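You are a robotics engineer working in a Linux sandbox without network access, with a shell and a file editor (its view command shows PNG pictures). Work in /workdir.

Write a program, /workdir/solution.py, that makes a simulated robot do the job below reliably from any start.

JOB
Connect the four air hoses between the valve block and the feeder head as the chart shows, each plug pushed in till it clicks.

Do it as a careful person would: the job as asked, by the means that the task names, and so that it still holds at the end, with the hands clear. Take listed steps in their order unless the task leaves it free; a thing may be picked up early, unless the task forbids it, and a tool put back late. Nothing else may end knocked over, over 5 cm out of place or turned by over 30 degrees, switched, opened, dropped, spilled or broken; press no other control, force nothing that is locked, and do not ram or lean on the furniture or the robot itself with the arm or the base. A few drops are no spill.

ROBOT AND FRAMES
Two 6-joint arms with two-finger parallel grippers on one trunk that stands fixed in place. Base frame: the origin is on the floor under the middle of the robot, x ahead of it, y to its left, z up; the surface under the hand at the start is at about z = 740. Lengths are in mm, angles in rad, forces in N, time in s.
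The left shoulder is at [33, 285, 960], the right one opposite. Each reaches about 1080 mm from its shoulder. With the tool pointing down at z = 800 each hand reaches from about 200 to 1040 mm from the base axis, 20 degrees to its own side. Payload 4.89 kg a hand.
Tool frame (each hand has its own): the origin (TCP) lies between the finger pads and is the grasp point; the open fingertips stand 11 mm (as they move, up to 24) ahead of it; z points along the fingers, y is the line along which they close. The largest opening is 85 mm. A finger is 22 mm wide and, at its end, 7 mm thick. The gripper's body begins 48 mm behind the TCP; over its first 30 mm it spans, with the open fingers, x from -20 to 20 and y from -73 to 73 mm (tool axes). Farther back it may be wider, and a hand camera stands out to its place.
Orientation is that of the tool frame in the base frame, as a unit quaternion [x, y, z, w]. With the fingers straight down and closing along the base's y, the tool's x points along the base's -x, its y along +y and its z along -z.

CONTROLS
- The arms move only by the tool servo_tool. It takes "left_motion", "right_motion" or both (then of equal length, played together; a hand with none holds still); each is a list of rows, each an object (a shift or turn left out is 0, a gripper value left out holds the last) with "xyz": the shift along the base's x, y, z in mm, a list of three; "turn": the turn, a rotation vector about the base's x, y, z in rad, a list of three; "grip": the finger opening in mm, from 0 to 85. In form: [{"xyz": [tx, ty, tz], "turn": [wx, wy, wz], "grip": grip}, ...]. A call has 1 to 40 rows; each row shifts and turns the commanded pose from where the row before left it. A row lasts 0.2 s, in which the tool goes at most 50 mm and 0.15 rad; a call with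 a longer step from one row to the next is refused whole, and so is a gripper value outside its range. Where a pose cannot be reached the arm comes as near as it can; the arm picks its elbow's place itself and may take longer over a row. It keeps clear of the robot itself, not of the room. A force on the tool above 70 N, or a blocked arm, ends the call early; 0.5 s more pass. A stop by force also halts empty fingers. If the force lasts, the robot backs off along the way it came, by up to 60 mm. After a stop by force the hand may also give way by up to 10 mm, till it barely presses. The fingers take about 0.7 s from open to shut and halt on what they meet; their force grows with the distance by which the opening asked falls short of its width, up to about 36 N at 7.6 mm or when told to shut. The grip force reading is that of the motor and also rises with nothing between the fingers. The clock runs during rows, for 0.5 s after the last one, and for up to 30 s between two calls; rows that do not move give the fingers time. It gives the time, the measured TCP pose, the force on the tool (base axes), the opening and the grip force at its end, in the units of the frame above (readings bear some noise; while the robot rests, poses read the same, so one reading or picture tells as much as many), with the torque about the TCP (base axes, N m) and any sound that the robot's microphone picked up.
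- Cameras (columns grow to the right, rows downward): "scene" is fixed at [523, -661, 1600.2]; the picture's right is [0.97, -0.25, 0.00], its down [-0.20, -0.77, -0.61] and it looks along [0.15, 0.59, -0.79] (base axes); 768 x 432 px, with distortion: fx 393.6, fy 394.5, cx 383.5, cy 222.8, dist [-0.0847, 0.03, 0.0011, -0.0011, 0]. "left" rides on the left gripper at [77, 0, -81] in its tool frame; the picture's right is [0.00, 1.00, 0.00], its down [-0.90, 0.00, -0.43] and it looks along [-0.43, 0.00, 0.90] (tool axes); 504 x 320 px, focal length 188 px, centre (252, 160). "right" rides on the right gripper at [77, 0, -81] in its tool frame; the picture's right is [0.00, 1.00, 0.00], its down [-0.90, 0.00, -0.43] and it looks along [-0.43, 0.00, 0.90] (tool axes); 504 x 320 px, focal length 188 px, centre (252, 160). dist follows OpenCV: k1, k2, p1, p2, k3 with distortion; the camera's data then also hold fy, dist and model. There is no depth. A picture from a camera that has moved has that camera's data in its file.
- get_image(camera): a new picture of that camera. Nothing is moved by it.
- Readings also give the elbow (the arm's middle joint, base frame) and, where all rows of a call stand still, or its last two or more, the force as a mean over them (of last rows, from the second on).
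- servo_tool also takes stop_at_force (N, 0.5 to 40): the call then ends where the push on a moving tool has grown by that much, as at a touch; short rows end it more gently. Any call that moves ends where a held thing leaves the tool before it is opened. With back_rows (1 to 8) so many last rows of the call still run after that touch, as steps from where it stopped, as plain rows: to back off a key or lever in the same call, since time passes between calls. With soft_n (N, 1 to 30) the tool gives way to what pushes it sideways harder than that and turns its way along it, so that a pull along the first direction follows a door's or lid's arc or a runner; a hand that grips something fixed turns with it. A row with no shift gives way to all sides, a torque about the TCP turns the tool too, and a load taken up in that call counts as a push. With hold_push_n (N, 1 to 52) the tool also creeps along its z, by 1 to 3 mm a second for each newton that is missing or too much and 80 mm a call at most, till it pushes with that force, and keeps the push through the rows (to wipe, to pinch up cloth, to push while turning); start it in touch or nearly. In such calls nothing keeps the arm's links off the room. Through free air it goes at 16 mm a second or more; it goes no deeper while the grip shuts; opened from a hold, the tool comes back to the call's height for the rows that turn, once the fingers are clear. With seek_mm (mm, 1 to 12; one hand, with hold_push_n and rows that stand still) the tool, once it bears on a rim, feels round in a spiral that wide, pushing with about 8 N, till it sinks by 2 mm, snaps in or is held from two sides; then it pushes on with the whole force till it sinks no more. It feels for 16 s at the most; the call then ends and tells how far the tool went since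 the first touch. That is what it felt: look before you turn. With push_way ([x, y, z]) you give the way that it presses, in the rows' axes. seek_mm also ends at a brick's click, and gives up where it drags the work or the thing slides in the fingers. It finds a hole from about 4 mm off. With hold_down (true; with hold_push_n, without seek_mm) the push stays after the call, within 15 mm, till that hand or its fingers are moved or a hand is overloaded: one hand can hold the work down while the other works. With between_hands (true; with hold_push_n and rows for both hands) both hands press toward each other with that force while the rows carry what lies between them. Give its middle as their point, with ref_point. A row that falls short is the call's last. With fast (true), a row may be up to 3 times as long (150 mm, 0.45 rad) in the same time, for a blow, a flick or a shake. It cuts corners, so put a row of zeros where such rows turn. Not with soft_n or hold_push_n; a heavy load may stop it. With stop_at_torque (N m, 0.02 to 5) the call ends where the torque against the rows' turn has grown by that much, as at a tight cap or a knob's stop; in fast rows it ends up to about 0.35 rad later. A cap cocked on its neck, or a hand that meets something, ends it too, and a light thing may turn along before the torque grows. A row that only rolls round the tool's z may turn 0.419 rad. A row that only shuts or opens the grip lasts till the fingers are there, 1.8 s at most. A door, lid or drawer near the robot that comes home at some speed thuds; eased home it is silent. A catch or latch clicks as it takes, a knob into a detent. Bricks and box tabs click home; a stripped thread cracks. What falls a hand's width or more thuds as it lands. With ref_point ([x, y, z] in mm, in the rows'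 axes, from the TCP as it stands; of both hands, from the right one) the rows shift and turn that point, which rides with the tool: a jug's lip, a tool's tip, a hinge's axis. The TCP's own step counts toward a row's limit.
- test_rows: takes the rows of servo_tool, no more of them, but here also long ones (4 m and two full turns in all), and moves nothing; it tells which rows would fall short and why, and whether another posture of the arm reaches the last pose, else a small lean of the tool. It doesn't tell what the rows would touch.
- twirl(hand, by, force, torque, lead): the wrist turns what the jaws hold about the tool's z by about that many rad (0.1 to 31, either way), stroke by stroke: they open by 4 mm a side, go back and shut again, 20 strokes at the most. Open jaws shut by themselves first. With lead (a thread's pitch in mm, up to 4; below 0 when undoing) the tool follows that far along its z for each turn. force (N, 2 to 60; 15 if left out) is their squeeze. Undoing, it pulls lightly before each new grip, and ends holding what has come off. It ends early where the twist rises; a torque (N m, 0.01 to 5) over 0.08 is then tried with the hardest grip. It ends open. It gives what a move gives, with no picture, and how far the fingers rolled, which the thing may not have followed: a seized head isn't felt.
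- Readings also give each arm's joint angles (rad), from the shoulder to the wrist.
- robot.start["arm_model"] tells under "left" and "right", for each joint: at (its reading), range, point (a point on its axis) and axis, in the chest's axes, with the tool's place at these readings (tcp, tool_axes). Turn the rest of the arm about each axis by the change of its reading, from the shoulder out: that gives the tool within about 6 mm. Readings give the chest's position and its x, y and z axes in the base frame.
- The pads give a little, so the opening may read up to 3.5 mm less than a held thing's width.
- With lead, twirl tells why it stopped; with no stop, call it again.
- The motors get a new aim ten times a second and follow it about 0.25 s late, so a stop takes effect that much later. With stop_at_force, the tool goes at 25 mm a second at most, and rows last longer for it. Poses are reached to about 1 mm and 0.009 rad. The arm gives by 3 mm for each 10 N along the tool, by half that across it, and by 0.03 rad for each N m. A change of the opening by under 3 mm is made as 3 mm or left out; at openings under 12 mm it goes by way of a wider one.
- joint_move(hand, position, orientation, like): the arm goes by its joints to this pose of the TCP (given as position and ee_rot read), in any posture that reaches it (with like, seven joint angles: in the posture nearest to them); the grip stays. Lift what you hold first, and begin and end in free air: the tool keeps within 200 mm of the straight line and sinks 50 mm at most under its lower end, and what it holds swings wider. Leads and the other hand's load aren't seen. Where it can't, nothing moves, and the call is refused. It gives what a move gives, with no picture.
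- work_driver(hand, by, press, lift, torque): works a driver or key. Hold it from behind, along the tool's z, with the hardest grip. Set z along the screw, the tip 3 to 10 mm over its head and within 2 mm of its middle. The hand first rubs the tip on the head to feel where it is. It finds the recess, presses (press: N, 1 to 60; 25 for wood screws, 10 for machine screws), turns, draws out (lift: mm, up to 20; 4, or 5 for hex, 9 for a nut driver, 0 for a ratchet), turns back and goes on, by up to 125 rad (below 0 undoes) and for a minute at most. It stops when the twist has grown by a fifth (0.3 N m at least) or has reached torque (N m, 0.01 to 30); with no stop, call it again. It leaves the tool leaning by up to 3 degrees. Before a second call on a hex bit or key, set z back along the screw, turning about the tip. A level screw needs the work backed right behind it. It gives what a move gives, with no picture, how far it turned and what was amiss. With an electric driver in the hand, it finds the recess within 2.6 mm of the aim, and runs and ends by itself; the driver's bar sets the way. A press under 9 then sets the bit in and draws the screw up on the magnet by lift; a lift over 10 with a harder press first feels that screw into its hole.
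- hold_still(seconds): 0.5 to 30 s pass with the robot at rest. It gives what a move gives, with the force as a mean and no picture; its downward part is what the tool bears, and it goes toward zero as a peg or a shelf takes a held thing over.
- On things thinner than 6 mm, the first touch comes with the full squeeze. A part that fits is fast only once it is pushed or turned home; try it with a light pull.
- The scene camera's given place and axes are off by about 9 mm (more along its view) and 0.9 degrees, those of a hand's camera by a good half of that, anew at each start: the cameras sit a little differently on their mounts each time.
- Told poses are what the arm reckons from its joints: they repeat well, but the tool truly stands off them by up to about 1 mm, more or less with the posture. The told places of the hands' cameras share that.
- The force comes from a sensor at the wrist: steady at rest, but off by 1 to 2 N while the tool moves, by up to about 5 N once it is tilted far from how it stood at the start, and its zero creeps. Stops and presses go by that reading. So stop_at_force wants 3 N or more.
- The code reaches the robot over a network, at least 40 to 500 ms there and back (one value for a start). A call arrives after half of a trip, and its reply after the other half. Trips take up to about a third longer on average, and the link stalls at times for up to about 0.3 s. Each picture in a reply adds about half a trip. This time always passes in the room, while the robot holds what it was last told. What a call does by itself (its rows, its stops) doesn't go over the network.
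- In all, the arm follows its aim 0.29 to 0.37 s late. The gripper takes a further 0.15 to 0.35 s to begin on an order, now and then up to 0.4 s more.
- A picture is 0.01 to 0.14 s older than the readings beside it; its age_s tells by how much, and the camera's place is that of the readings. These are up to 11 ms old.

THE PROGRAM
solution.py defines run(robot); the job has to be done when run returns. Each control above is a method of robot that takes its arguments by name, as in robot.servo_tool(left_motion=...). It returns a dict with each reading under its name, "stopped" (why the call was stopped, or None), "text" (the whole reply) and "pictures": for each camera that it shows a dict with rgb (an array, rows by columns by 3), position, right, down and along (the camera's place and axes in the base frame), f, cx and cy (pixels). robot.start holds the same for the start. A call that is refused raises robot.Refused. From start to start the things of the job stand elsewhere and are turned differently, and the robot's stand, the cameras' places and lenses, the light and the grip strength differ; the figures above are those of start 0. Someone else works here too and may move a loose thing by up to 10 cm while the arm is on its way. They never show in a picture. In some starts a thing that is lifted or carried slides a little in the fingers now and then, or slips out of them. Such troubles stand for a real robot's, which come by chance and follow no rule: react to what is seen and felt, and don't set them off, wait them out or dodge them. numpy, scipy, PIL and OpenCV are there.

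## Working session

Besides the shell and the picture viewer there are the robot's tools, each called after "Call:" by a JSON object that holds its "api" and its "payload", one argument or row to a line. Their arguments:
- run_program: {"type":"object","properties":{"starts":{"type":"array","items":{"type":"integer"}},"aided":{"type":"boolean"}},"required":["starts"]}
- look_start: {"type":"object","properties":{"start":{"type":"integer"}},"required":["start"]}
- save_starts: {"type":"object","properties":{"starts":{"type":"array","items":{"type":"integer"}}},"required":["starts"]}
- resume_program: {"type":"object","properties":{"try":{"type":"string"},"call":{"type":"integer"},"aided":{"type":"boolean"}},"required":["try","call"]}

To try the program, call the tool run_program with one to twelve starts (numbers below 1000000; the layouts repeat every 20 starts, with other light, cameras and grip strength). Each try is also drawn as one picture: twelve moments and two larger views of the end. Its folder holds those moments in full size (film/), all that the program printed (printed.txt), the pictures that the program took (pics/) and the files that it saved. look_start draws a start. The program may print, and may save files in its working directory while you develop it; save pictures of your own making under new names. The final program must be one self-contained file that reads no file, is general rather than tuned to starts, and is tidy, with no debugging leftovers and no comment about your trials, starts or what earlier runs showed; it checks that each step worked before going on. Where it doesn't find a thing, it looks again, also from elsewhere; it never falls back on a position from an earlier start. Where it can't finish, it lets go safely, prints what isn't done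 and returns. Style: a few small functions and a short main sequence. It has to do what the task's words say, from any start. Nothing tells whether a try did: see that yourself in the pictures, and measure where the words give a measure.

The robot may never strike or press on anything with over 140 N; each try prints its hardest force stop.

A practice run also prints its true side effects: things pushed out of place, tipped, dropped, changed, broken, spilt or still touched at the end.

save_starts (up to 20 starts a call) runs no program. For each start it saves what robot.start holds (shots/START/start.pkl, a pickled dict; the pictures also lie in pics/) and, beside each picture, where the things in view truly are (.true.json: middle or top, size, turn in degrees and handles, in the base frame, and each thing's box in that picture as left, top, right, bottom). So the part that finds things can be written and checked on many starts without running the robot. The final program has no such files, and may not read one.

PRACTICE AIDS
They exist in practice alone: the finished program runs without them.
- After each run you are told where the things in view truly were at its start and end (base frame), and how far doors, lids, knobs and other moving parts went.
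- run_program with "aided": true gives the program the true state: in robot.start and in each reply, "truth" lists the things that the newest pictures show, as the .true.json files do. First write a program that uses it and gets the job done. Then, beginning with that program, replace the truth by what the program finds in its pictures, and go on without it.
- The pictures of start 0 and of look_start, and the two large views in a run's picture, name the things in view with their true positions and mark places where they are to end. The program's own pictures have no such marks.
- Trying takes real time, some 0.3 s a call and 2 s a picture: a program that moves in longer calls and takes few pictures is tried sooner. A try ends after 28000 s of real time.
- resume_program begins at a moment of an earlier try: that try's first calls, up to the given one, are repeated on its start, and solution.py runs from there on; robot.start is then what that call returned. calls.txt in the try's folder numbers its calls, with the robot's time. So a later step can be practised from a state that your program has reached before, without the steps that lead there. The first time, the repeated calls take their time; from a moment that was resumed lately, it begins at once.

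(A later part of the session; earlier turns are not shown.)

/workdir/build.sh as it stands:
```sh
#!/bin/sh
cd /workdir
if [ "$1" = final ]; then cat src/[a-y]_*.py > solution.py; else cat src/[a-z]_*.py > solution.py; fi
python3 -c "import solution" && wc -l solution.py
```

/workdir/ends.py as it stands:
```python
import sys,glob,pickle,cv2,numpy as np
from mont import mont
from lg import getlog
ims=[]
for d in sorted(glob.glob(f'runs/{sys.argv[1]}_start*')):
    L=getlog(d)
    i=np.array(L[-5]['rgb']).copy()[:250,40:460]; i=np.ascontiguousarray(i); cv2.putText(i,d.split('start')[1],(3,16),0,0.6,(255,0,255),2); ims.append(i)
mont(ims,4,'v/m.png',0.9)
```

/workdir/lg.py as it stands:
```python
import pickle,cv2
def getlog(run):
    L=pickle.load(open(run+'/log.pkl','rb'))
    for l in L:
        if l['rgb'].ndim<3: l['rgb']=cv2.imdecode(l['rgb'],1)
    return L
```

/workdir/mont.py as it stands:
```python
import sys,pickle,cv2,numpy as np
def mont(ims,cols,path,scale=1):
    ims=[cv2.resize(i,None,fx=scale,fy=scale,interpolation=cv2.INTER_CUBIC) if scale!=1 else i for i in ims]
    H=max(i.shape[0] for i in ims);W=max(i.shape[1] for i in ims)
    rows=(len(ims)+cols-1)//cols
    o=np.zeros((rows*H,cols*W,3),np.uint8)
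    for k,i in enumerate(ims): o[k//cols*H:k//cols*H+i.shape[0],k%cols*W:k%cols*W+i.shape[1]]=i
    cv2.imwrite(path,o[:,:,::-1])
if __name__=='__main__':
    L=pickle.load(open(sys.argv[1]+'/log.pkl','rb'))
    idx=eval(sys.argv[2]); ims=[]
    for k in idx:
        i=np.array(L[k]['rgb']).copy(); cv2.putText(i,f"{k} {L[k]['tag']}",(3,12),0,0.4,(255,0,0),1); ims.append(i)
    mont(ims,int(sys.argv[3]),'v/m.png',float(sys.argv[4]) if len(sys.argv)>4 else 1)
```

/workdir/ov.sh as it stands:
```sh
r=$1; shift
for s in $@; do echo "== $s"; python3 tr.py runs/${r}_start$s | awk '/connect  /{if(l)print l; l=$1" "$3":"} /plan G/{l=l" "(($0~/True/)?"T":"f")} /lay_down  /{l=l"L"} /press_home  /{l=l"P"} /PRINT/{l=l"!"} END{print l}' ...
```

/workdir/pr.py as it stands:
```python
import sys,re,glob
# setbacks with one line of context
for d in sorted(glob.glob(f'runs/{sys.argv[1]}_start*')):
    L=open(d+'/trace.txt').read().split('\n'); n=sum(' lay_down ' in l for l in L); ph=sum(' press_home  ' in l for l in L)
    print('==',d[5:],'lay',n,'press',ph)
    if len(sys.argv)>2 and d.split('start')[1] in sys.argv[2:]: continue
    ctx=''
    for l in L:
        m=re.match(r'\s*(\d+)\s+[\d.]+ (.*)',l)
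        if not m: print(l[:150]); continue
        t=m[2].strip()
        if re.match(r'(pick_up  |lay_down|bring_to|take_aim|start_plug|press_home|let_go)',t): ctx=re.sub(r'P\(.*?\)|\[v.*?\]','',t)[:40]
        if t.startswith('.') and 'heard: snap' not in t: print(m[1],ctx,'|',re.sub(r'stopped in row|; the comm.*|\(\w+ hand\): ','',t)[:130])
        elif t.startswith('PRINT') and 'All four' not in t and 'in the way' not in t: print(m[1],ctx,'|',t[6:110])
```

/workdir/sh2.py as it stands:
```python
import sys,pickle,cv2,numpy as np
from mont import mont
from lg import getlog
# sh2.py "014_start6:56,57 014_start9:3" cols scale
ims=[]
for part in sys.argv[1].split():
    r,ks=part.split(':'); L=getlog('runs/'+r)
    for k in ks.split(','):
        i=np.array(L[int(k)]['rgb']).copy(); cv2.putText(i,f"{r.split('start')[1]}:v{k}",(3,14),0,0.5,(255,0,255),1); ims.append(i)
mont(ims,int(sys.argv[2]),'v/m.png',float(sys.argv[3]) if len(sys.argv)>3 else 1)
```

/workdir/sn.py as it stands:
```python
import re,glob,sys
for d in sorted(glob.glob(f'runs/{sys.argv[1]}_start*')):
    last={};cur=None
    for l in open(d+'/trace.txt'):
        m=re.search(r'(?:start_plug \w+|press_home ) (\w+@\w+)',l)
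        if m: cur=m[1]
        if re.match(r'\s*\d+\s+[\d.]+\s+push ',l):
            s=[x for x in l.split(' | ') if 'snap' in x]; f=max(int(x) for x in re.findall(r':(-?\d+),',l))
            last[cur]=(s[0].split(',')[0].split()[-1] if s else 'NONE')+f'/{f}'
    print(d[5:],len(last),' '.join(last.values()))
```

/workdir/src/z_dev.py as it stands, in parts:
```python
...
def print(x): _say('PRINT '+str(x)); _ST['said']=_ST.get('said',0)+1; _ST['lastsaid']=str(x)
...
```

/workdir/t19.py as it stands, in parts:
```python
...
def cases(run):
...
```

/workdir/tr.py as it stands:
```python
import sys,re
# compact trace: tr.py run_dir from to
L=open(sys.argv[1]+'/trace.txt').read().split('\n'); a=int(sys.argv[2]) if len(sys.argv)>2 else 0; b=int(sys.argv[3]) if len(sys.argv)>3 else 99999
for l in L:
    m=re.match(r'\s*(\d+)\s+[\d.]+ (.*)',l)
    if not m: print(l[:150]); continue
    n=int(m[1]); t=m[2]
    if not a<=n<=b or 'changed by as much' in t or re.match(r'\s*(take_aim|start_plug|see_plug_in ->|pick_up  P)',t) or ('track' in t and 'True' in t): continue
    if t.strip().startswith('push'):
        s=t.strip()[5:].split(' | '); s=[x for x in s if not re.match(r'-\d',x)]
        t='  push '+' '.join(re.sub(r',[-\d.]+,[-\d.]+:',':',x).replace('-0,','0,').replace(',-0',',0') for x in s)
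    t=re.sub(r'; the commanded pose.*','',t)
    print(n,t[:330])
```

View /workdir/v/m.png

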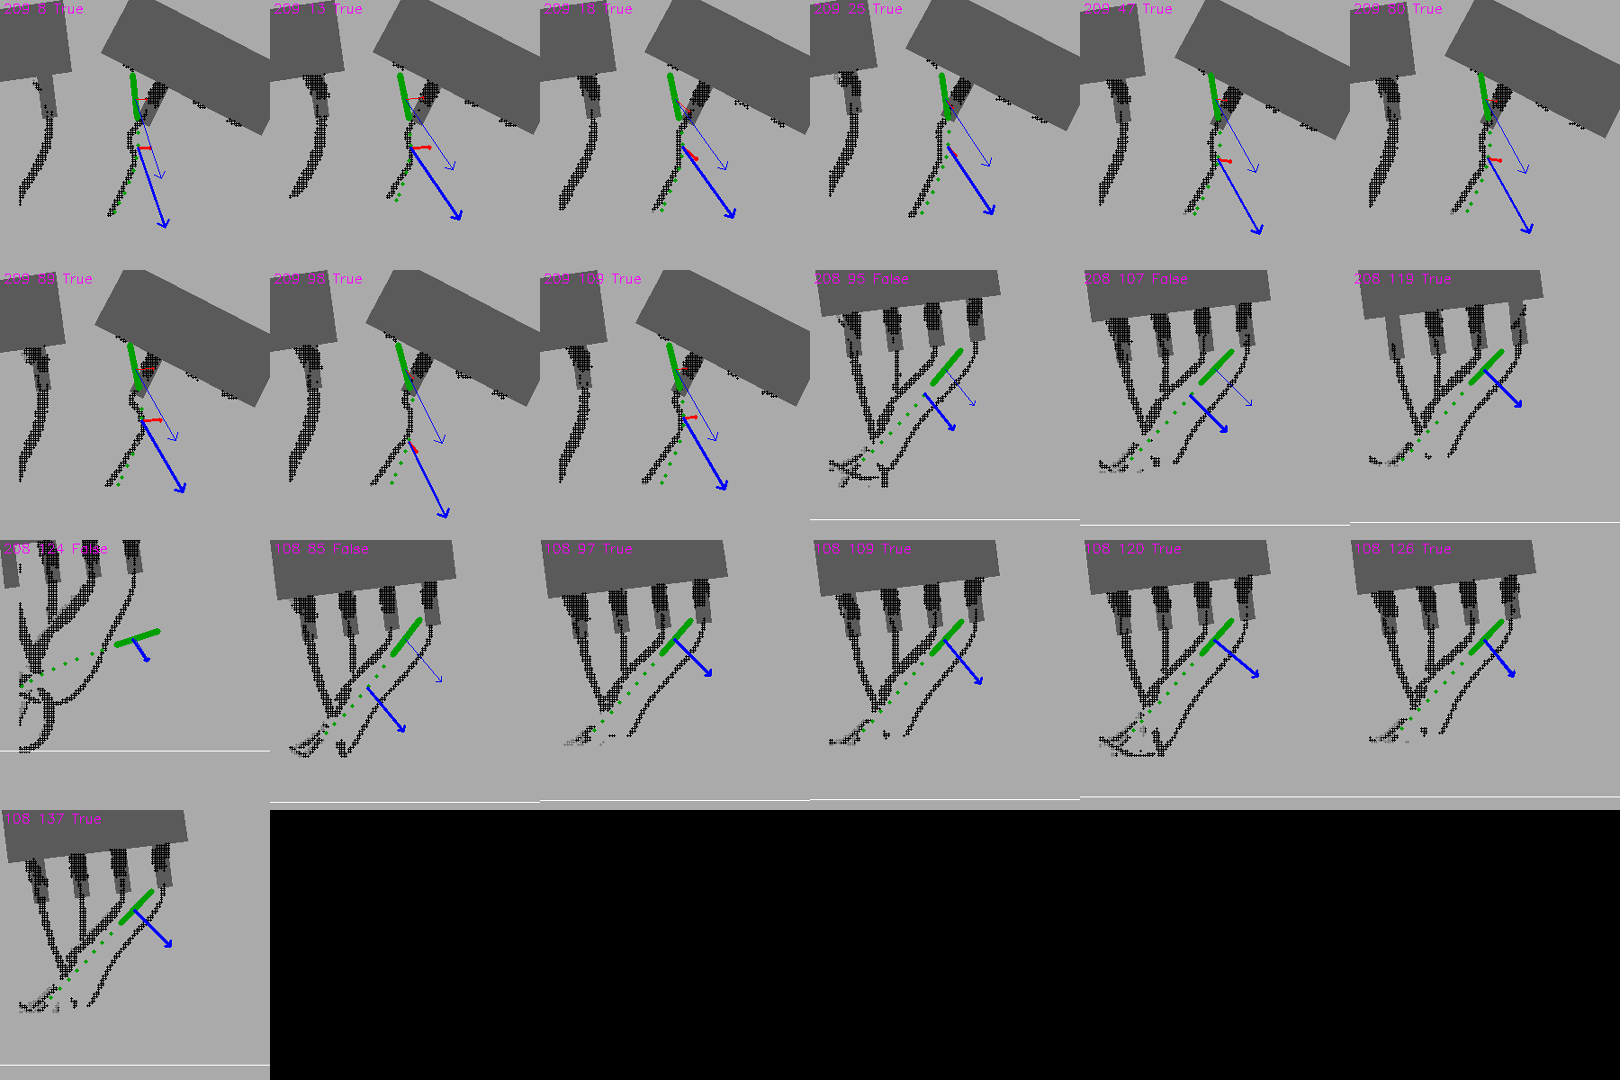

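Call:
{"api": "resume_program", "payload": {
  "try": "017_start209",
  "call": 367
}}

```text
start 209: the program ran to its end; ended at 1025 s after 119 calls; force stops 0; side effects: none; picture: runs/019_start209/film.png
truly, at the start (base frame, mm): red hose middle [378.0, 240.0, 743.0]; red plug middle [479.0, 147.0, 747.0], turned -154.0 degrees; red plug middle [389.0, 103.0, 747.0], turned -154.0 degrees; yellow hose middle [539.0, -272.0, 743.0]; yellow plug middle [677.0, -273.0, 747.0], turned -111.0 degrees; yellow plug middle [641.0, -366.0, 747.0], turned -111.0 degrees; blue hose middle [617.0, 497.0, 743.0]; blue plug middle [755.0, 491.0, 747.0], turned -113.0 degrees; blue plug middle [715.0, 400.0, 747.0], turned -113.0 degrees; green hose middle [527.0, -36.0, 743.0]; green plug middle [463.0, 68.0, 747.0], turned 24.0 degrees; green plug middle [554.0, 109.0, 747.0], turned 24.0 degrees; valve block middle [651.0, 206.0, 801.0], turned -82.0 degrees; feeder head middle [635.0, -39.0, 805.0], turned -118.0 degrees; hose chart middle [868.0, -24.0, 873.0], turned -82.0 degrees
truly, at the end (base frame, mm): red hose middle [486.0, 137.0, 763.0]; red plug middle [591.0, 267.0, 788.0], turned -82.0 degrees; red plug middle [602.0, 5.0, 788.0], turned -119.0 degrees; yellow hose middle [539.0, -272.0, 743.0]; yellow plug middle [677.0, -273.0, 747.0], turned -111.0 degrees; yellow plug middle [641.0, -366.0, 747.0], turned -111.0 degrees; blue hose middle [617.0, 497.0, 743.0]; blue plug middle [755.0, 491.0, 747.0], turned -113.0 degrees; blue plug middle [715.0, 400.0, 747.0], turned -113.0 degrees; green hose middle [484.0, 95.0, 767.0]; green plug middle [610.0, 130.0, 788.0], turned -83.0 degrees; green plug middle [580.0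, -36.0, 788.0], turned -118.0 degrees; feeder head middle [636.0, -39.0, 805.0], turned -118.0 degrees; valve block middle [651.0, 206.0, 801.0], turned -82.0 degrees; hose chart middle [868.0, -24.0, 873.0], turned -82.0 degrees
1 ['1', 'CARRY', '4', 'BLOW']
```

```bash
cd /workdir && python3 tr.py runs/019_start209 | grep "plan\|way_in\|GUARD\|PRINT\|pick_up ->" | cut -c1-120; (python3 t19.py 017 all > /tmp/a.txt 2>&1 &  python3 t19.py 016 all > /tmp/b.txt 2>&1; wait); cat /tmp/a.txt /tmp/b.txt | grep -c "T>f\|X\|FLIP\|Error"; ./build.sh
```

```text
26   plan G(right [1.0, 0.0, -0.0] o16.0 False w84.8) at [-53.0, 2.0, -3.0] dyaw -5 hose8
28   way_in -> [0.14, -14.0, 0.0]
34      . right [541.1, 26.4, 763.5] F[-0.3, -0.5, 1.7] w15.7 stopped in row 7 (right hand): GUARD
36  pick_up -> G(right [1.0, 0.0, -0.0] o16.0 False w4.5)
53   plan G(right [-31.0, 0.0, 15.0] o24.0 True w84.8) at [-2.0, 0.0, -0.0] dyaw 0 hose8
56   way_in -> [-0.0, 0.0, 0.0]
61  pick_up -> G(right [-31.0, 0.0, 15.0] o24.0 True w14.8)
119 PRINT ['1', 'CARRY', '4', 'BLOW']
2
1271 solution.py
```

Call:
{"api": "run_program", "payload": {
  "starts": [303,304,307,311,312,313,315,316,309,310,301,308]
}}

```text
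start 303: the program ran to its end; ended at 927 s after 502 calls; force stops 0; side effects: none; picture: runs/020_start303/film.png
truly, at the start (base frame, mm): red hose middle [581.0, 170.0, 746.0]; red plug middle [585.0, 28.0, 747.0], turned 156.0 degrees; red plug middle [493.0, 69.0, 747.0], turned 156.0 degrees; yellow hose middle [600.0, -339.0, 745.0]; yellow plug middle [692.0, -223.0, 748.0], turned -56.0 degrees; yellow plug middle [731.0, -330.0, 747.0], turned -60.0 degrees; blue hose middle [653.0, 263.0, 743.0]; blue plug middle [734.0, 375.0, 747.0], turned -57.0 degrees; blue plug middle [788.0, 291.0, 747.0], turned -57.0 degrees; green hose middle [574.0, -312.0, 745.0]; green plug middle [506.0, -191.0, 747.0], turned 8.0 degrees; green plug middle [606.0, -179.0, 747.0], turned 8.0 degrees; valve block middle [703.0, 97.0, 801.0], turned -72.0 degrees
truly, at the end (base frame, mm): red hose middle [581.0, -19.0, 763.0]; red plug middle [634.0, 147.0, 788.0], turned -72.0 degrees; red plug middle [733.0, -121.0, 788.0], turned -88.0 degrees; yellow hose middle [592.0, -25.0, 787.0]; yellow plug middle [731.0, -75.0, 788.0], turned -88.0 degrees; yellow plug middle [648.0, 104.0, 788.0], turned -72.0 degrees; blue hose middle [605.0, -97.0, 782.0]; blue plug middle [736.0, -213.0, 788.0], turned -89.0 degrees; blue plug middle [661.0, 59.0, 788.0], turned -71.0 degrees; green hose middle [588.0, -104.0, 763.0]; green plug middle [676.0, 16.0, 788.0], turned -72.0 degrees; green plug middle [734.0, -167.0, 788.0], turned -88.0 degrees
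1 All four hoses are connected.

start 304: the program ran to its end; ended at 2040 s after 913 calls; force stops 0; side effects: none; picture: runs/020_start304/film.png
truly, at the start (base frame, mm): red hose middle [432.0, 212.0, 743.0]; red plug middle [514.0, 102.0, 747.0], turned -165.0 degrees; red plug middle [418.0, 75.0, 747.0], turned -165.0 degrees; yellow hose middle [669.0, -282.0, 745.0]; yellow plug middle [806.0, -300.0, 747.0], turned -118.0 degrees; yellow plug middle [758.0, -387.0, 747.0], turned -120.0 degrees; blue hose middle [409.0, 402.0, 743.0]; blue plug middle [546.0, 410.0, 747.0], turned -108.0 degrees; blue plug middle [516.0, 316.0, 747.0], turned -108.0 degrees; green hose middle [569.0, -217.0, 745.0]; green plug middle [508.0, -93.0, 747.0], turned 5.0 degrees; green plug middle [607.0, -84.0, 747.0], turned 4.0 degrees; valve block middle [697.0, 132.0, 801.0], turned -93.0 degrees; feeder head middle [734.0, -97.0, 805.0], turned -91.0 degrees; hose chart middle [925.0, -53.0, 873.0], turned -92.0 degrees
truly, at the end (base frame, mm): red hose middle [560.0, 54.0, 765.0]; red plug middle [650.0, 204.0, 788.0], turned -92.0 degrees; red plug middle [683.0, -72.0, 788.0], turned -93.0 degrees; yellow hose middle [552.0, 87.0, 766.0]; yellow plug middle [647.0, 159.0, 788.0], turned -94.0 degrees; yellow plug middle [685.0, -26.0, 788.0], turned -92.0 degrees; blue hose middle [565.0, -29.0, 782.0]; blue plug middle [682.0, -164.0, 788.0], turned -93.0 degrees; blue plug middle [645.0, 112.0, 788.0], turned -92.0 degrees; green hose middle [554.0, 3.0, 765.0]; green plug middle [642.0, 67.0, 788.0], turned -94.0 degrees; green plug middle [682.0, -118.0, 788.0], turned -93.0 degrees
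15 All four hoses are connected.

start 307: the program ran to its end; ended at 1007 s after 588 calls; force stops 0; side effects: none; picture: runs/020_start307/film.png
truly, at the start (base frame, mm): red hose middle [594.0, 232.0, 743.0]; red plug middle [561.0, 98.0, 747.0], turned 145.0 degrees; red plug middle [479.0, 156.0, 747.0], turned 145.0 degrees; yellow hose middle [511.0, -304.0, 746.0]; yellow plug middle [643.0, -279.0, 747.0], turned -105.0 degrees; yellow plug middle [626.0, -394.0, 747.0], turned -109.0 degrees; blue hose middle [569.0, 374.0, 743.0]; blue plug middle [700.0, 417.0, 747.0], turned -93.0 degrees; blue plug middle [694.0, 317.0, 747.0], turned -93.0 degrees; green hose middle [469.0, -258.0, 743.0]; green plug middle [446.0, -125.0, 747.0], turned -11.0 degrees; green plug middle [553.0, -142.0, 747.0], turned -18.0 degrees; valve block middle [701.0, 155.0, 801.0], turned -98.0 degrees; feeder head middle [688.0, -88.0, 805.0], turned -118.0 degrees
truly, at the end (base frame, mm): red hose middle [550.0, 110.0, 762.0]; red plug middle [661.0, 229.0, 788.0], turned -96.0 degrees; red plug middle [656.0, -45.0, 788.0], turned -118.0 degrees; yellow hose middle [565.0, 90.0, 779.0]; yellow plug middle [676.0, -4.0, 788.0], turned -117.0 degrees; yellow plug middle [656.0, 183.0, 788.0], turned -96.0 degrees; blue hose middle [540.0, 24.0, 782.0]; blue plug middle [613.0, -126.0, 788.0], turned -119.0 degrees; blue plug middle [651.0, 137.0, 788.0], turned -95.0 degrees; green hose middle [520.0, 27.0, 763.0]; green plug middle [645.0, 92.0, 788.0], turned -96.0 degrees; green plug middle [634.0, -86.0, 788.0], turned -117.0 degrees
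1 All four hoses are connected.

start 311: the program ran to its end; ended at 858 s after 498 calls; force stops 0; side effects: none; picture: runs/020_start311/film.png
truly, at the start (base frame, mm): red hose middle [588.0, 260.0, 745.0]; red plug middle [640.0, 132.0, 747.0], turned 179.0 degrees; red plug middle [540.0, 130.0, 748.0], turned 177.0 degrees; yellow hose middle [725.0, -200.0, 786.0]; yellow plug middle [842.0, -199.0, 747.0], turned -113.0 degrees; yellow plug middle [801.0, -292.0, 748.0], turned -117.0 degrees; blue hose middle [574.0, 266.0, 745.0]; blue plug middle [657.0, 377.0, 748.0], turned -56.0 degrees; blue plug middle [711.0, 286.0, 748.0], turned -61.0 degrees; green hose middle [560.0, -268.0, 743.0]; green plug middle [507.0, -140.0, 747.0], turned 1.0 degrees; green plug middle [607.0, -138.0, 747.0], turned 1.0 degrees; valve block middle [734.0, 150.0, 801.0], turned -94.0 degrees; feeder head middle [715.0, -76.0, 805.0], turned -94.0 degrees
truly, at the end (base frame, mm): red hose middle [569.0, 94.0, 762.0]; red plug middle [689.0, 223.0, 788.0], turned -93.0 degrees; red plug middle [666.0, -50.0, 788.0], turned -95.0 degrees; yellow hose middle [585.0, 107.0, 791.0]; yellow plug middle [670.0, -4.0, 788.0], turned -95.0 degrees; yellow plug middle [685.0, 177.0, 788.0], turned -94.0 degrees; blue hose middle [592.0, -2.0, 779.0]; blue plug middle [660.0, -141.0, 788.0], turned 84.0 degrees; blue plug middle [681.0, 131.0, 788.0], turned 87.0 degrees; green hose middle [549.0, 3.0, 762.0]; green plug middle [678.0, 85.0, 788.0], turned -94.0 degrees; green plug middle [663.0, -96.0, 787.0], turned -94.0 degrees
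1 All four hoses are connected.

start 312: the program ran to its end; ended at 858 s after 479 calls; force stops 0; side effects: none; picture: runs/020_start312/film.png
truly, at the start (base frame, mm): red hose middle [576.0, 166.0, 743.0]; red plug middle [614.0, 33.0, 747.0], turned 175.0 degrees; red plug middle [514.0, 42.0, 747.0], turned 175.0 degrees; yellow hose middle [617.0, -429.0, 743.0]; yellow plug middle [699.0, -318.0, 747.0], turned -58.0 degrees; yellow plug middle [752.0, -402.0, 747.0], turned -58.0 degrees; blue hose middle [679.0, 342.0, 743.0]; blue plug middle [796.0, 415.0, 747.0], turned -79.0 degrees; blue plug middle [814.0, 317.0, 747.0], turned -79.0 degrees; green hose middle [556.0, -306.0, 743.0]; green plug middle [510.0, -176.0, 747.0], turned -2.0 degrees; green plug middle [610.0, -179.0, 747.0], turned -2.0 degrees; valve block middle [745.0, 78.0, 801.0], turned -94.0 degrees; feeder head middle [774.0, -144.0, 805.0], turned -86.0 degrees
truly, at the end (base frame, mm): red hose middle [604.0, 8.0, 763.0]; red plug middle [700.0, 150.0, 788.0], turned -93.0 degrees; red plug middle [721.0, -125.0, 788.0], turned -86.0 degrees; yellow hose middle [601.0, 0.0, 786.0]; yellow plug middle [717.0, -80.0, 788.0], turned -86.0 degrees; yellow plug middle [696.0, 105.0, 788.0], turned -94.0 degrees; blue hose middle [611.0, -85.0, 780.0]; blue plug middle [729.0, -217.0, 788.0], turned -86.0 degrees; blue plug middle [694.0, 58.0, 788.0], turned -92.0 degrees; green hose middle [588.0, -88.0, 762.0]; green plug middle [690.0, 12.0, 788.0], turned -93.0 degrees; green plug middle [726.0, -171.0, 788.0], turned -86.0 degrees
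1 All four hoses are connected.

start 313: the program ran to its end; ended at 888 s after 505 calls; force stops 0; side effects: none; picture: runs/020_start313/film.png
truly, at the start (base frame, mm): red hose middle [674.0, 221.0, 743.0]; red plug middle [688.0, 92.0, 747.0], turned 163.0 degrees; red plug middle [592.0, 121.0, 747.0], turned 163.0 degrees; yellow hose middle [636.0, -315.0, 743.0]; yellow plug middle [761.0, -258.0, 747.0], turned -87.0 degrees; yellow plug middle [767.0, -358.0, 747.0], turned -87.0 degrees; blue hose middle [601.0, 335.0, 743.0]; blue plug middle [728.0, 389.0, 747.0], turned -88.0 degrees; blue plug middle [731.0, 289.0, 747.0], turned -88.0 degrees; green hose middle [529.0, -96.0, 743.0]; green plug middle [534.0, 42.0, 747.0], turned -23.0 degrees; green plug middle [626.0, 3.0, 747.0], turned -23.0 degrees
truly, at the end (base frame, mm): red hose middle [673.0, 75.0, 760.0]; red plug middle [778.0, 203.0, 788.0], turned -99.0 degrees; red plug middle [775.0, -70.0, 788.0], turned -102.0 degrees; yellow hose middle [673.0, 68.0, 777.0]; yellow plug middle [783.0, -25.0, 788.0], turned -101.0 degrees; yellow plug middle [770.0, 158.0, 788.0], turned -99.0 degrees; blue hose middle [660.0, -14.0, 777.0]; blue plug middle [758.0, -161.0, 788.0], turned -102.0 degrees; blue plug middle [761.0, 113.0, 788.0], turned -99.0 degrees; green hose middle [640.0, -14.0, 762.0]; green plug middle [754.0, 67.0, 788.0], turned -100.0 degrees; green plug middle [766.0, -116.0, 788.0], turned -101.0 degrees
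1 All four hoses are connected.

start 315: the program ran to its end; ended at 755 s after 461 calls; force stops 0; side effects: none; picture: runs/020_start315/film.png
truly, at the start (base frame, mm): red hose middle [471.0, 215.0, 743.0]; red plug middle [568.0, 118.0, 747.0], turned -156.0 degrees; red plug middle [477.0, 77.0, 747.0], turned -156.0 degrees; yellow hose middle [553.0, -339.0, 743.0]; yellow plug middle [670.0, -266.0, 747.0], turned -79.0 degrees; yellow plug middle [689.0, -364.0, 747.0], turned -79.0 degrees; blue hose middle [675.0, 411.0, 743.0]; blue plug middle [809.0, 381.0, 747.0], turned -124.0 degrees; blue plug middle [753.0, 298.0, 747.0], turned -124.0 degrees; green hose middle [552.0, -232.0, 746.0]; green plug middle [490.0, -137.0, 747.0], turned 24.0 degrees; green plug middle [581.0, -96.0, 747.0], turned 24.0 degrees; valve block middle [754.0, 149.0, 801.0], turned -102.0 degrees; feeder head middle [712.0, -78.0, 805.0], turned -92.0 degrees; hose chart middle [940.0, 115.0, 873.0], turned -87.0 degrees
truly, at the end (base frame, mm): red hose middle [585.0, 102.0, 763.0]; red plug middle [717.0, 226.0, 788.0], turned -101.0 degrees; red plug middle [662.0, -53.0, 788.0], turned -94.0 degrees; yellow hose middle [590.0, 105.0, 770.0]; yellow plug middle [664.0, -7.0, 788.0], turned -93.0 degrees; yellow plug middle [708.0, 182.0, 787.0], turned -102.0 degrees; blue hose middle [581.0, 12.0, 777.0]; blue plug middle [658.0, -145.0, 788.0], turned -94.0 degrees; blue plug middle [700.0, 136.0, 788.0], turned -101.0 degrees; green hose middle [569.0, 33.0, 763.0]; green plug middle [690.0, 91.0, 788.0], turned -101.0 degrees; green plug middle [659.0, -99.0, 788.0], turned -93.0 degrees
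1 All four hoses are connected.

start 316: the program ran to its end; ended at 1010 s after 489 calls; force stops 0; side effects: none; picture: runs/020_start316/film.png
truly, at the start (base frame, mm): red hose middle [596.0, 55.0, 743.0]; red plug middle [663.0, -73.0, 747.0], turned 176.0 degrees; red plug middle [563.0, -66.0, 747.0], turned 176.0 degrees; yellow hose middle [490.0, -390.0, 743.0]; yellow plug middle [614.0, -329.0, 747.0], turned -85.0 degrees; yellow plug middle [623.0, -429.0, 747.0], turned -85.0 degrees; blue hose middle [566.0, 385.0, 743.0]; blue plug middle [703.0, 401.0, 747.0], turned -105.0 degrees; blue plug middle [678.0, 304.0, 747.0], turned -105.0 degrees; green hose middle [618.0, -292.0, 745.0]; green plug middle [532.0, -205.0, 747.0], turned 35.0 degrees; green plug middle [614.0, -147.0, 747.0], turned 35.0 degrees; feeder head middle [754.0, -145.0, 805.0], turned -100.0 degrees; valve block middle [691.0, 83.0, 801.0], turned -88.0 degrees
truly, at the end (base frame, mm): red hose middle [567.0, -6.0, 764.0]; red plug middle [636.0, 150.0, 788.0], turned -87.0 degrees; red plug middle [708.0, -113.0, 788.0], turned -101.0 degrees; yellow hose middle [580.0, -5.0, 778.0]; yellow plug middle [717.0, -68.0, 788.0], turned -100.0 degrees; yellow plug middle [638.0, 104.0, 788.0], turned -88.0 degrees; blue hose middle [571.0, -79.0, 783.0]; blue plug middle [692.0, -204.0, 788.0], turned -102.0 degrees; blue plug middle [640.0, 58.0, 788.0], turned -87.0 degrees; green hose middle [553.0, -58.0, 764.0]; green plug middle [642.0, 12.0, 788.0], turned -87.0 degrees; green plug middle [699.0, -159.0, 788.0], turned -100.0 degrees
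1 All four hoses are connected.

start 309: the program ran to its end; ended at 1025 s after 567 calls; force stops 0; side effects: none; picture: runs/020_start309/film.png
truly, at the start (base frame, mm): red hose middle [378.0, 240.0, 743.0]; red plug middle [479.0, 146.0, 747.0], turned -154.0 degrees; red plug middle [389.0, 103.0, 747.0], turned -154.0 degrees; yellow hose middle [539.0, -272.0, 743.0]; yellow plug middle [677.0, -273.0, 747.0], turned -111.0 degrees; yellow plug middle [640.0, -366.0, 747.0], turned -111.0 degrees; blue hose middle [617.0, 496.0, 743.0]; blue plug middle [755.0, 491.0, 747.0], turned -113.0 degrees; blue plug middle [715.0, 399.0, 747.0], turned -113.0 degrees; green hose middle [527.0, -36.0, 743.0]; green plug middle [463.0, 68.0, 747.0], turned 24.0 degrees; green plug middle [554.0, 109.0, 747.0], turned 24.0 degrees; valve block middle [651.0, 205.0, 801.0], turned -82.0 degrees; feeder head middle [635.0, -39.0, 805.0], turned -118.0 degrees; tub middle [920.0, 565.0, 804.0], turned -70.0 degrees
truly, at the end (base frame, mm): red hose middle [484.0, 142.0, 763.0]; red plug middle [591.0, 266.0, 788.0], turned -81.0 degrees; red plug middle [601.0, 4.0, 788.0], turned -117.0 degrees; yellow hose middle [506.0, 135.0, 776.0]; yellow plug middle [622.0, 45.0, 788.0], turned -117.0 degrees; yellow plug middle [599.0, 221.0, 788.0], turned -81.0 degrees; blue hose middle [497.0, 68.0, 772.0]; blue plug middle [558.0, -77.0, 788.0], turned -119.0 degrees; blue plug middle [606.0, 175.0, 788.0], turned -80.0 degrees; green hose middle [483.0, 90.0, 765.0]; green plug middle [612.0, 129.0, 788.0], turned -82.0 degrees; green plug middle [580.0, -37.0, 788.0], turned -117.0 degrees
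1 All four hoses are connected.

start 310: the program ran to its end; ended at 1304 s after 739 calls; force stops 0; side effects: none; picture: runs/020_start310/film.png
truly, at the start (base frame, mm): red hose middle [566.0, 234.0, 743.0]; red plug middle [585.0, 98.0, 747.0], turned 167.0 degrees; red plug middle [488.0, 121.0, 747.0], turned 167.0 degrees; yellow hose middle [612.0, -225.0, 745.0]; yellow plug middle [745.0, -236.0, 747.0], turned -117.0 degrees; yellow plug middle [716.0, -315.0, 748.0], turned -111.0 degrees; blue hose middle [653.0, 381.0, 743.0]; blue plug middle [784.0, 424.0, 747.0], turned -93.0 degrees; blue plug middle [778.0, 324.0, 747.0], turned -93.0 degrees; green hose middle [612.0, -247.0, 744.0]; green plug middle [512.0, -156.0, 748.0], turned 27.0 degrees; green plug middle [590.0, -112.0, 748.0], turned 28.0 degrees; valve block middle [662.0, 93.0, 801.0], turned -90.0 degrees; feeder head middle [774.0, -82.0, 805.0], turned -85.0 degrees
truly, at the end (base frame, mm): red hose middle [561.0, 34.0, 763.0]; red plug middle [609.0, 181.0, 788.0], turned -88.0 degrees; red plug middle [723.0, -63.0, 788.0], turned -86.0 degrees; yellow hose middle [549.0, 28.0, 769.0]; yellow plug middle [609.0, 135.0, 788.0], turned -89.0 degrees; yellow plug middle [719.0, -17.0, 788.0], turned -85.0 degrees; blue hose middle [575.0, -57.0, 779.0]; blue plug middle [609.0, 89.0, 788.0], turned -88.0 degrees; green hose middle [556.0, -63.0, 763.0]; green plug middle [611.0, 44.0, 788.0], turned -89.0 degrees; green plug middle [727.0, -109.0, 788.0], turned -85.0 degrees
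3 All four hoses are connected.

start 301: the program ran to its end; ended at 1112 s after 537 calls; force stops 0; side effects: none; picture: runs/020_start301/film.png
truly, at the start (base frame, mm): red hose middle [525.0, 312.0, 743.0]; red plug middle [534.0, 174.0, 747.0], turned 163.0 degrees; red plug middle [439.0, 204.0, 747.0], turned 163.0 degrees; yellow hose middle [658.0, -195.0, 743.0]; yellow plug middle [795.0, -211.0, 747.0], turned -118.0 degrees; yellow plug middle [748.0, -299.0, 747.0], turned -118.0 degrees; blue hose middle [627.0, 469.0, 743.0]; blue plug middle [732.0, 558.0, 747.0], turned -71.0 degrees; blue plug middle [764.0, 463.0, 747.0], turned -71.0 degrees; green hose middle [503.0, -151.0, 743.0]; green plug middle [462.0, -20.0, 747.0], turned -4.0 degrees; green plug middle [561.0, -26.0, 747.0], turned -4.0 degrees; valve block middle [683.0, 250.0, 801.0], turned -75.0 degrees; feeder head middle [703.0, 13.0, 805.0], turned -117.0 degrees
truly, at the end (base frame, mm): red hose middle [529.0, 173.0, 763.0]; red plug middle [616.0, 303.0, 788.0], turned -75.0 degrees; red plug middle [667.0, 57.0, 788.0], turned -117.0 degrees; yellow hose middle [555.0, 168.0, 775.0]; yellow plug middle [689.0, 97.0, 788.0], turned -116.0 degrees; yellow plug middle [627.0, 258.0, 788.0], turned -74.0 degrees; blue hose middle [545.0, 103.0, 769.0]; blue plug middle [626.0, -25.0, 788.0], turned -118.0 degrees; blue plug middle [640.0, 214.0, 788.0], turned -74.0 degrees; green hose middle [527.0, 103.0, 762.0]; green plug middle [651.0, 170.0, 788.0], turned -75.0 degrees; green plug middle [647.0, 15.0, 788.0], turned -116.0 degrees
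1 All four hoses are connected.

start 308: the program ran to its end; ended at 1144 s after 581 calls; force stops 0; side effects: none; picture: runs/020_start308/film.png
truly, at the start (base frame, mm): red hose middle [568.0, 291.0, 743.0]; red plug middle [627.0, 166.0, 747.0], turned -176.0 degrees; red plug middle [527.0, 159.0, 747.0], turned -176.0 degrees; yellow hose middle [744.0, -250.0, 745.0]; yellow plug middle [875.0, -207.0, 747.0], turned -92.0 degrees; yellow plug middle [870.0, -306.0, 747.0], turned -92.0 degrees; blue hose middle [622.0, 520.0, 743.0]; blue plug middle [760.0, 521.0, 747.0], turned -111.0 degrees; blue plug middle [724.0, 427.0, 747.0], turned -111.0 degrees; green hose middle [640.0, -152.0, 745.0]; green plug middle [572.0, -32.0, 747.0], turned 9.0 degrees; green plug middle [671.0, -17.0, 747.0], turned 7.0 degrees; valve block middle [711.0, 245.0, 801.0], turned -88.0 degrees; feeder head middle [759.0, 19.0, 805.0], turned -83.0 degrees
truly, at the end (base frame, mm): red hose middle [579.0, 152.0, 763.0]; red plug middle [658.0, 312.0, 788.0], turned -87.0 degrees; red plug middle [705.0, 35.0, 787.0], turned -83.0 degrees; yellow hose middle [583.0, 147.0, 770.0]; yellow plug middle [659.0, 267.0, 788.0], turned -88.0 degrees; yellow plug middle [700.0, 82.0, 788.0], turned -84.0 degrees; blue hose middle [598.0, 68.0, 782.0]; blue plug middle [717.0, -55.0, 788.0], turned -85.0 degrees; blue plug middle [661.0, 221.0, 788.0], turned -88.0 degrees; green hose middle [576.0, 104.0, 764.0]; green plug middle [662.0, 175.0, 788.0], turned -89.0 degrees; green plug middle [712.0, -10.0, 788.0], turned -85.0 degrees
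3 All four hoses are connected.
```

```bash
cd /workdir; python3 sn.py 020; sh ov.sh 020 303 304 307 311 312 313 315 316 309 310 301 308 | tr '\n' ' ' | sed 's/==/\n==/g'; echo; python3 pr.py 020 | cut -c1-170 | grep -v "lay . press"; python3 ends.py 020
```

```text
020_start301 8 14.3/26 10.4/15 7.1/15 9.7/15 11.2/14 9.9/18 11.7/15 12.9/20
020_start303 8 16.7/32 12.3/16 11.2/9 12.6/10 11.6/17 10.9/9 16.9/29 11.9/9
020_start304 8 10.9/11 13.4/18 11.2/17 11.0/18 13.3/13 12.9/21 9.8/14 10.2/14
020_start307 8 13.4/21 13.0/14 19.1/28 12.0/17 14.4/25 15.8/28 13.0/18 11.9/17
020_start308 8 13.0/9 13.4/12 12.8/18 12.5/11 12.5/9 13.4/10 11.2/19 13.4/18
020_start309 8 12.9/12 12.3/18 12.4/20 13.4/13 13.9/15 11.9/20 11.7/13 11.7/14
020_start310 8 12.1/16 12.3/15 11.9/14 13.2/26 10.9/11 12.2/21 16.2/26 10.4/15
020_start311 8 10.5/15 10.7/13 10.1/15 9.7/19 9.7/16 11.2/16 13.0/20 13.5/22
020_start312 8 11.9/10 12.3/13 11.2/12 13.1/19 15.1/24 14.5/23 10.7/12 11.8/12
020_start313 8 10.0/18 11.8/11 12.0/20 12.9/17 10.7/12 11.7/11 11.4/13 11.3/20
020_start315 8 12.7/17 10.2/17 7.9/11 12.9/11 11.5/16 11.0/16 12.3/15 10.1/20
020_start316 8 12.7/14 11.9/10 11.0/17 11.1/11 12.1/13 11.0/11 12.9/20 10.3/14

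== 303 28 red: TP T 155 green: T fL T 269 blue: T T 365 yellow: TP T! 
== 304 28 red: T T 121 green: T! T fL TL T 309 blue: T! T TP 472 yellow: T f! fL f! fL fL f! fL f! fL fL fL T! 
== 307 28 red: TP fL T 177 green: TP T 307 blue: TP TP 467 yellow: T T! 
== 311 28 red: T T 118 green: T TP 239 blue: T T 330 yellow: TP TP! 
== 312 28 red: T T 119 green: T T 212 blue: TP TP 373 yellow: T T! 
== 313 28 red: TP T 151 green: TP T 276 blue: T T 366 yellow: T TP! 
== 315 28 red: T T 122 green: T T 252 blue: T T 354 yellow: T T! 
== 316 28 red: T fL fL T 170 green: T T 262 blue: T T 354 yellow: TP T! 
== 309 28 red: T T 120 green: fL TP fL fL T 332 blue: T TP 458 yellow: T T! 
== 310 49 red: T TL T 183 green: T fL TP 330 blue: T TP 464 yellow: T!L T TP! 
== 301 28 red: TP fL T 177 green: T T 306 blue: T T 395 yellow: T TP! 
== 308 28 red: T! T T! T 196 green: T fL T 316 blue: T T 410 yellow: T fL fL T! 


142 bring_to  right green@4 | . right [509.0, -103.5, 851.2] F[-0.4, 0.2, -0.5] w0.0  5 the held thing left the tool
143 bring_to  right green@4 | green hose: stopped in row 5 (right hand): the held thing left the tool; the commanded pose is now the m
227 lay_down  right green arr | . right [510.5, 3.3, 775.1] F[2.7, 0.5, -0.4] w4.0  6 GUARD
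228 lay_down  right green arr | stopped in row 6 (right hand): the force on the tool changed by as much as was asked; the commanded pose
233 lay_down  right green arr | . right [530.7, -4.0, 866.3] F[4.8, -0.1, -2.7] w25.6  1 GUARD
234 lay_down  right green arr | stopped in row 1 (right hand): the force on the tool changed by as much as was asked; the commanded pose
330 bring_to  left blue@3 | . left [505.9, 315.5, 803.9] F[1.3, 0.0, -0.8] w0.0  3 the held thing left the tool
331 bring_to  left blue@3 | blue hose: stopped in row 3 (left hand): the held thing left the tool; the commanded pose is now the mea
543 pick_up   yellow@2 | yellow hose: the fingers missed the plug
581 lay_down  left yellow arr | . left [606.0, -104.0, 777.0] F[2.5, -0.1, -0.3] w14.8  2 GUARD
582 lay_down  left yellow arr | stopped in row 2 (left hand): the force on the tool changed by as much as was asked; the commanded pose 
606 pick_up   yellow@2 | yellow hose: the fingers missed the plug
668 pick_up   yellow@2 | . left [566.1, 97.3, 763.8] F[2.2, 0.1, 1.2] w23.6  7 GUARD
672 lay_down  left yellow arr | . left [510.5, 80.9, 779.5] F[2.7, -0.6, 0.5] w4.4  4 GUARD
673 lay_down  left yellow arr | stopped in row 4 (left hand): the force on the tool changed by as much as was asked; the commanded pose 
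695 pick_up   yellow@2 | yellow hose: the fingers missed the plug
733 lay_down  left yellow arr | . left [545.3, 77.8, 781.1] F[4.0, -0.5, 1.4] w4.0  2 GUARD
734 lay_down  left yellow arr | stopped in row 2 (left hand): the force on the tool changed by as much as was asked; the commanded pose 
757 pick_up   yellow@2 | . left [563.2, 72.2, 767.8] F[3.0, -0.6, 3.2] w15.9  6 GUARD
758 pick_up   yellow@2 | yellow hose: the fingers missed the plug
796 lay_down  left yellow arr | . left [548.3, 93.1, 781.6] F[4.4, -0.3, 1.3] w4.0  1 GUARD
797 lay_down  left yellow arr | stopped in row 1 (left hand): the force on the tool changed by as much as was asked; the commanded pose 
820 pick_up   yellow@2 | . left [552.9, 89.5, 764.8] F[1.8, 0.2, 3.5] w15.9  7 GUARD
824 lay_down  left yellow arr | . left [511.0, 111.6, 780.8] F[2.6, 0.2, 0.7] w4.4  4 GUARD
825 lay_down  left yellow arr | stopped in row 4 (left hand): the force on the tool changed by as much as was asked; the commanded pose 
849 lay_down  left yellow arr | . left [444.3, 154.3, 776.2] F[4.6, -2.0, 1.4] w4.8  5 GUARD
850 lay_down  left yellow arr | stopped in row 5 (left hand): the force on the tool changed by as much as was asked; the commanded pose 


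48 bring_to  left red@CARRY | . left [526.4, 168.3, 851.5] F[0.4, 0.1, 0.2] w0.0 heard: thud  5 the held thing left the tool
49 bring_to  left red@CARRY | red hose: stopped in row 5 (left hand): the held thing left the tool; the commanded pose is now the meas
132 bring_to  left red@1 | . left [639.8, 156.9, 868.6] F[0.3, 1.3, -1.2] w0.0  6 the held thing left the tool
133 bring_to  left red@1 | red hose: stopped in row 6 (left hand): the held thing left the tool; the commanded pose is now the meas

277 pick_up   green@BLOW | . left [535.7, 35.1, 764.6] F[0.2, 0.2, 0.6] w16.4  7 GUARD

116 bring_to  left red@1 | . left [591.7, 82.9, 776.3] F[-1.6, -0.5, 0.1] w14.8  2 GUARD
117 bring_to  left red@1 | red hose: stopped in row 2 (left hand): the force on the tool changed by as much as was asked; the comma
578 start_plug right yellow@LIFT  | yellow hose: the plug does not find the hole
```

View /workdir/v/m.png

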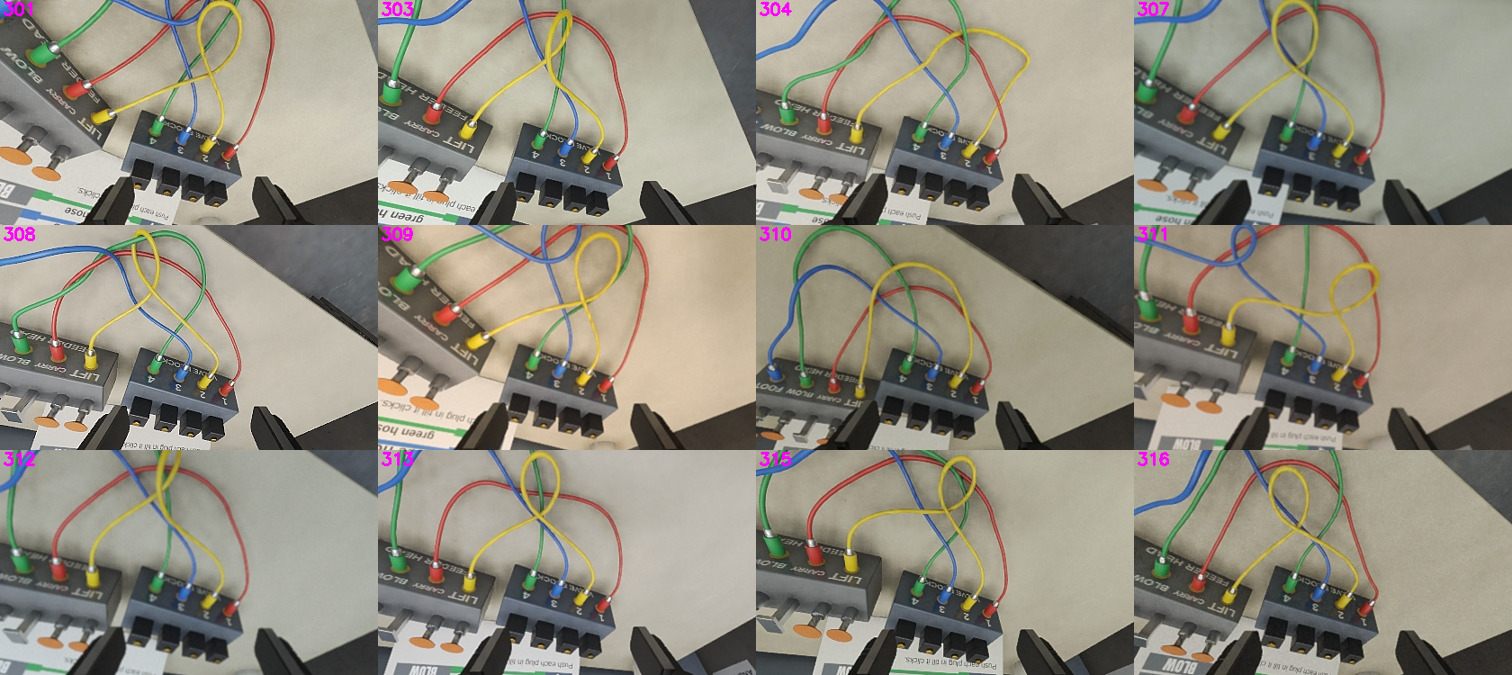

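```bash
cd /workdir && python3 tr.py runs/020_start304 472 900| grep -v "inspect\|pick_up  \|let_go\|lay_down\|bring_to\|!! \|push\|track\|PRINT stopped" | awk '/fit/{f=$0;next} /plan/{print f} {print}' | sed 's/moved.*//; s/stopped in//' | cut -c1-110 | grep -v "way_in -> \[-*0.0, -*0.0" | sed -n 1,42p; python3 - <<'E'
from t19 import *
ks=[x[0][1][0] for x in cases('020_start304') if x[0][2]=='yellow']; print(ks)
import os; os.system('python3 sh2.py "020_start304:'+','.join(map(str,ks[:12]))+'" 4 0.8')
E
```

```text
472 connect  yellow
491  fit [v104 v105 v106] P(534.6,-171.5,746.0 y-55.1 p-2.9 s0.78) 
491   plan G(right [-55.0, 0.0, 15.0] o24.0 True w85.2) at [-3.0, -0.0, 1.0] dyaw 0 hose8
498   touch_down -> 0.55
499  pick_up -> G(right [-55.0, 0.0, 15.0] o24.0 True w14.8)
535  fit [v112 v113 v114] P(606.0,-104.6,747.1 y-60.5 p-5.1 s0.68) 
535   plan G(left [-53.0, 0.0, -0.0] o16.0 False w0.0) at [-100.0, -4.0, -11.0] dyaw 7 hose8
542   touch_down -> 5.20
543  PRINT yellow hose: the fingers missed the plug
570  fit [v123 v124 v125] P(619.3,-95.7,744.6 y-57.8 p-6.5 s0.67) 
570   plan G(left [-58.0, 15.0, 0.0] o24.0 False w85.2) at [-3.0, -1.0, 5.0] dyaw 0 hose8
578   touch_down -> -0.92
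579  pick_up -> G(left [-58.0, 15.0, 0.0] o24.0 False w14.8)
580   free_spot -> P(570.0,-152.4,753.1 y-58.5 p-2.9 s0.00)
581     . left [606.0, -104.0, 777.0] F[2.5, -0.1, -0.3] w14.8  row 2 (left hand): GUARD
598  fit [v129 v130 v131] P(619.7,-96.1,742.8 y-58.6 p-8.4 s0.54) 
598   plan G(left [-85.0, 0.0, -0.0] o23.5 False w25.6) at [-56.0, 2.0, -6.0] dyaw -26 hose8
605   touch_down -> 8.20
606  PRINT yellow hose: the fingers missed the plug
635  fit [v140 v141 v142] P(621.8,-97.0,745.2 y-66.8 p-5.8 s0.61) 
635   plan G(left [-65.0, 0.0, -0.0] o16.0 False w85.2) at [-55.0, -1.0, -6.0] dyaw 2 hose8
642   touch_down -> 0.60
643  pick_up -> G(left [-65.0, 0.0, -0.0] o16.0 False w4.0)
644   free_spot -> P(573.8,7.2,755.2 y-66.8 p-5.8 s0.00)
660  fit [v145 v146 v147] P(667.0,6.4,747.4 y-42.9 p-1.3 s0.81) 
660   plan G(left [-17.0, 0.0, -0.0] o23.5 False w85.2) at [-136.0, -3.0, -6.0] dyaw 26 hose8
662   way_in -> [-6.56, 12.37, 0.0]
668      . left [566.1, 97.3, 763.8] F[2.2, 0.1, 1.2] w23.6  row 7 (left hand): GUARD
668   touch_down -> 0.50
670  pick_up -> G(left [-17.0, 0.0, -0.0] o23.5 False w4.4)
671   free_spot -> P(579.8,-28.9,761.8 y-42.9 p-1.3 s0.00)
672     . left [510.5, 80.9, 779.5] F[2.7, -0.6, 0.5] w4.4  row 4 (left hand): GUARD
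688  fit [v150 v151 v152] P(649.8,26.9,747.7 y-28.8 p-0.9 s0.82) 
688   plan G(left [-35.0, 0.0, -0.0] o16.0 False w85.2) at [-134.0, -6.0, -5.0] dyaw -7 hose8
694   touch_down -> 8.00
695  PRINT yellow hose: the fingers missed the plug
724  fit [v161 v162 v163] P(648.9,27.5,747.8 y-28.6 p-2.0 s0.81) 
724   plan G(left [-32.0, 0.0, -0.0] o16.0 False w85.2) at [-111.0, -2.0, -7.0] dyaw -3 hose6
730   touch_down -> 6.10
731  pick_up -> G(left [-32.0, 0.0, -0.0] o16.0 False w4.0)
732   free_spot -> P(598.9,18.9,756.9 y-28.7 p-2.1 s0.00)
733     . left [545.3, 77.8, 781.1] F[4.0, -0.5, 1.4] w4.0  row 2 (left hand): GUARD
[104, 112, 123, 129, 140, 145, 150, 161, 166, 177, 182, 187, 192]
```

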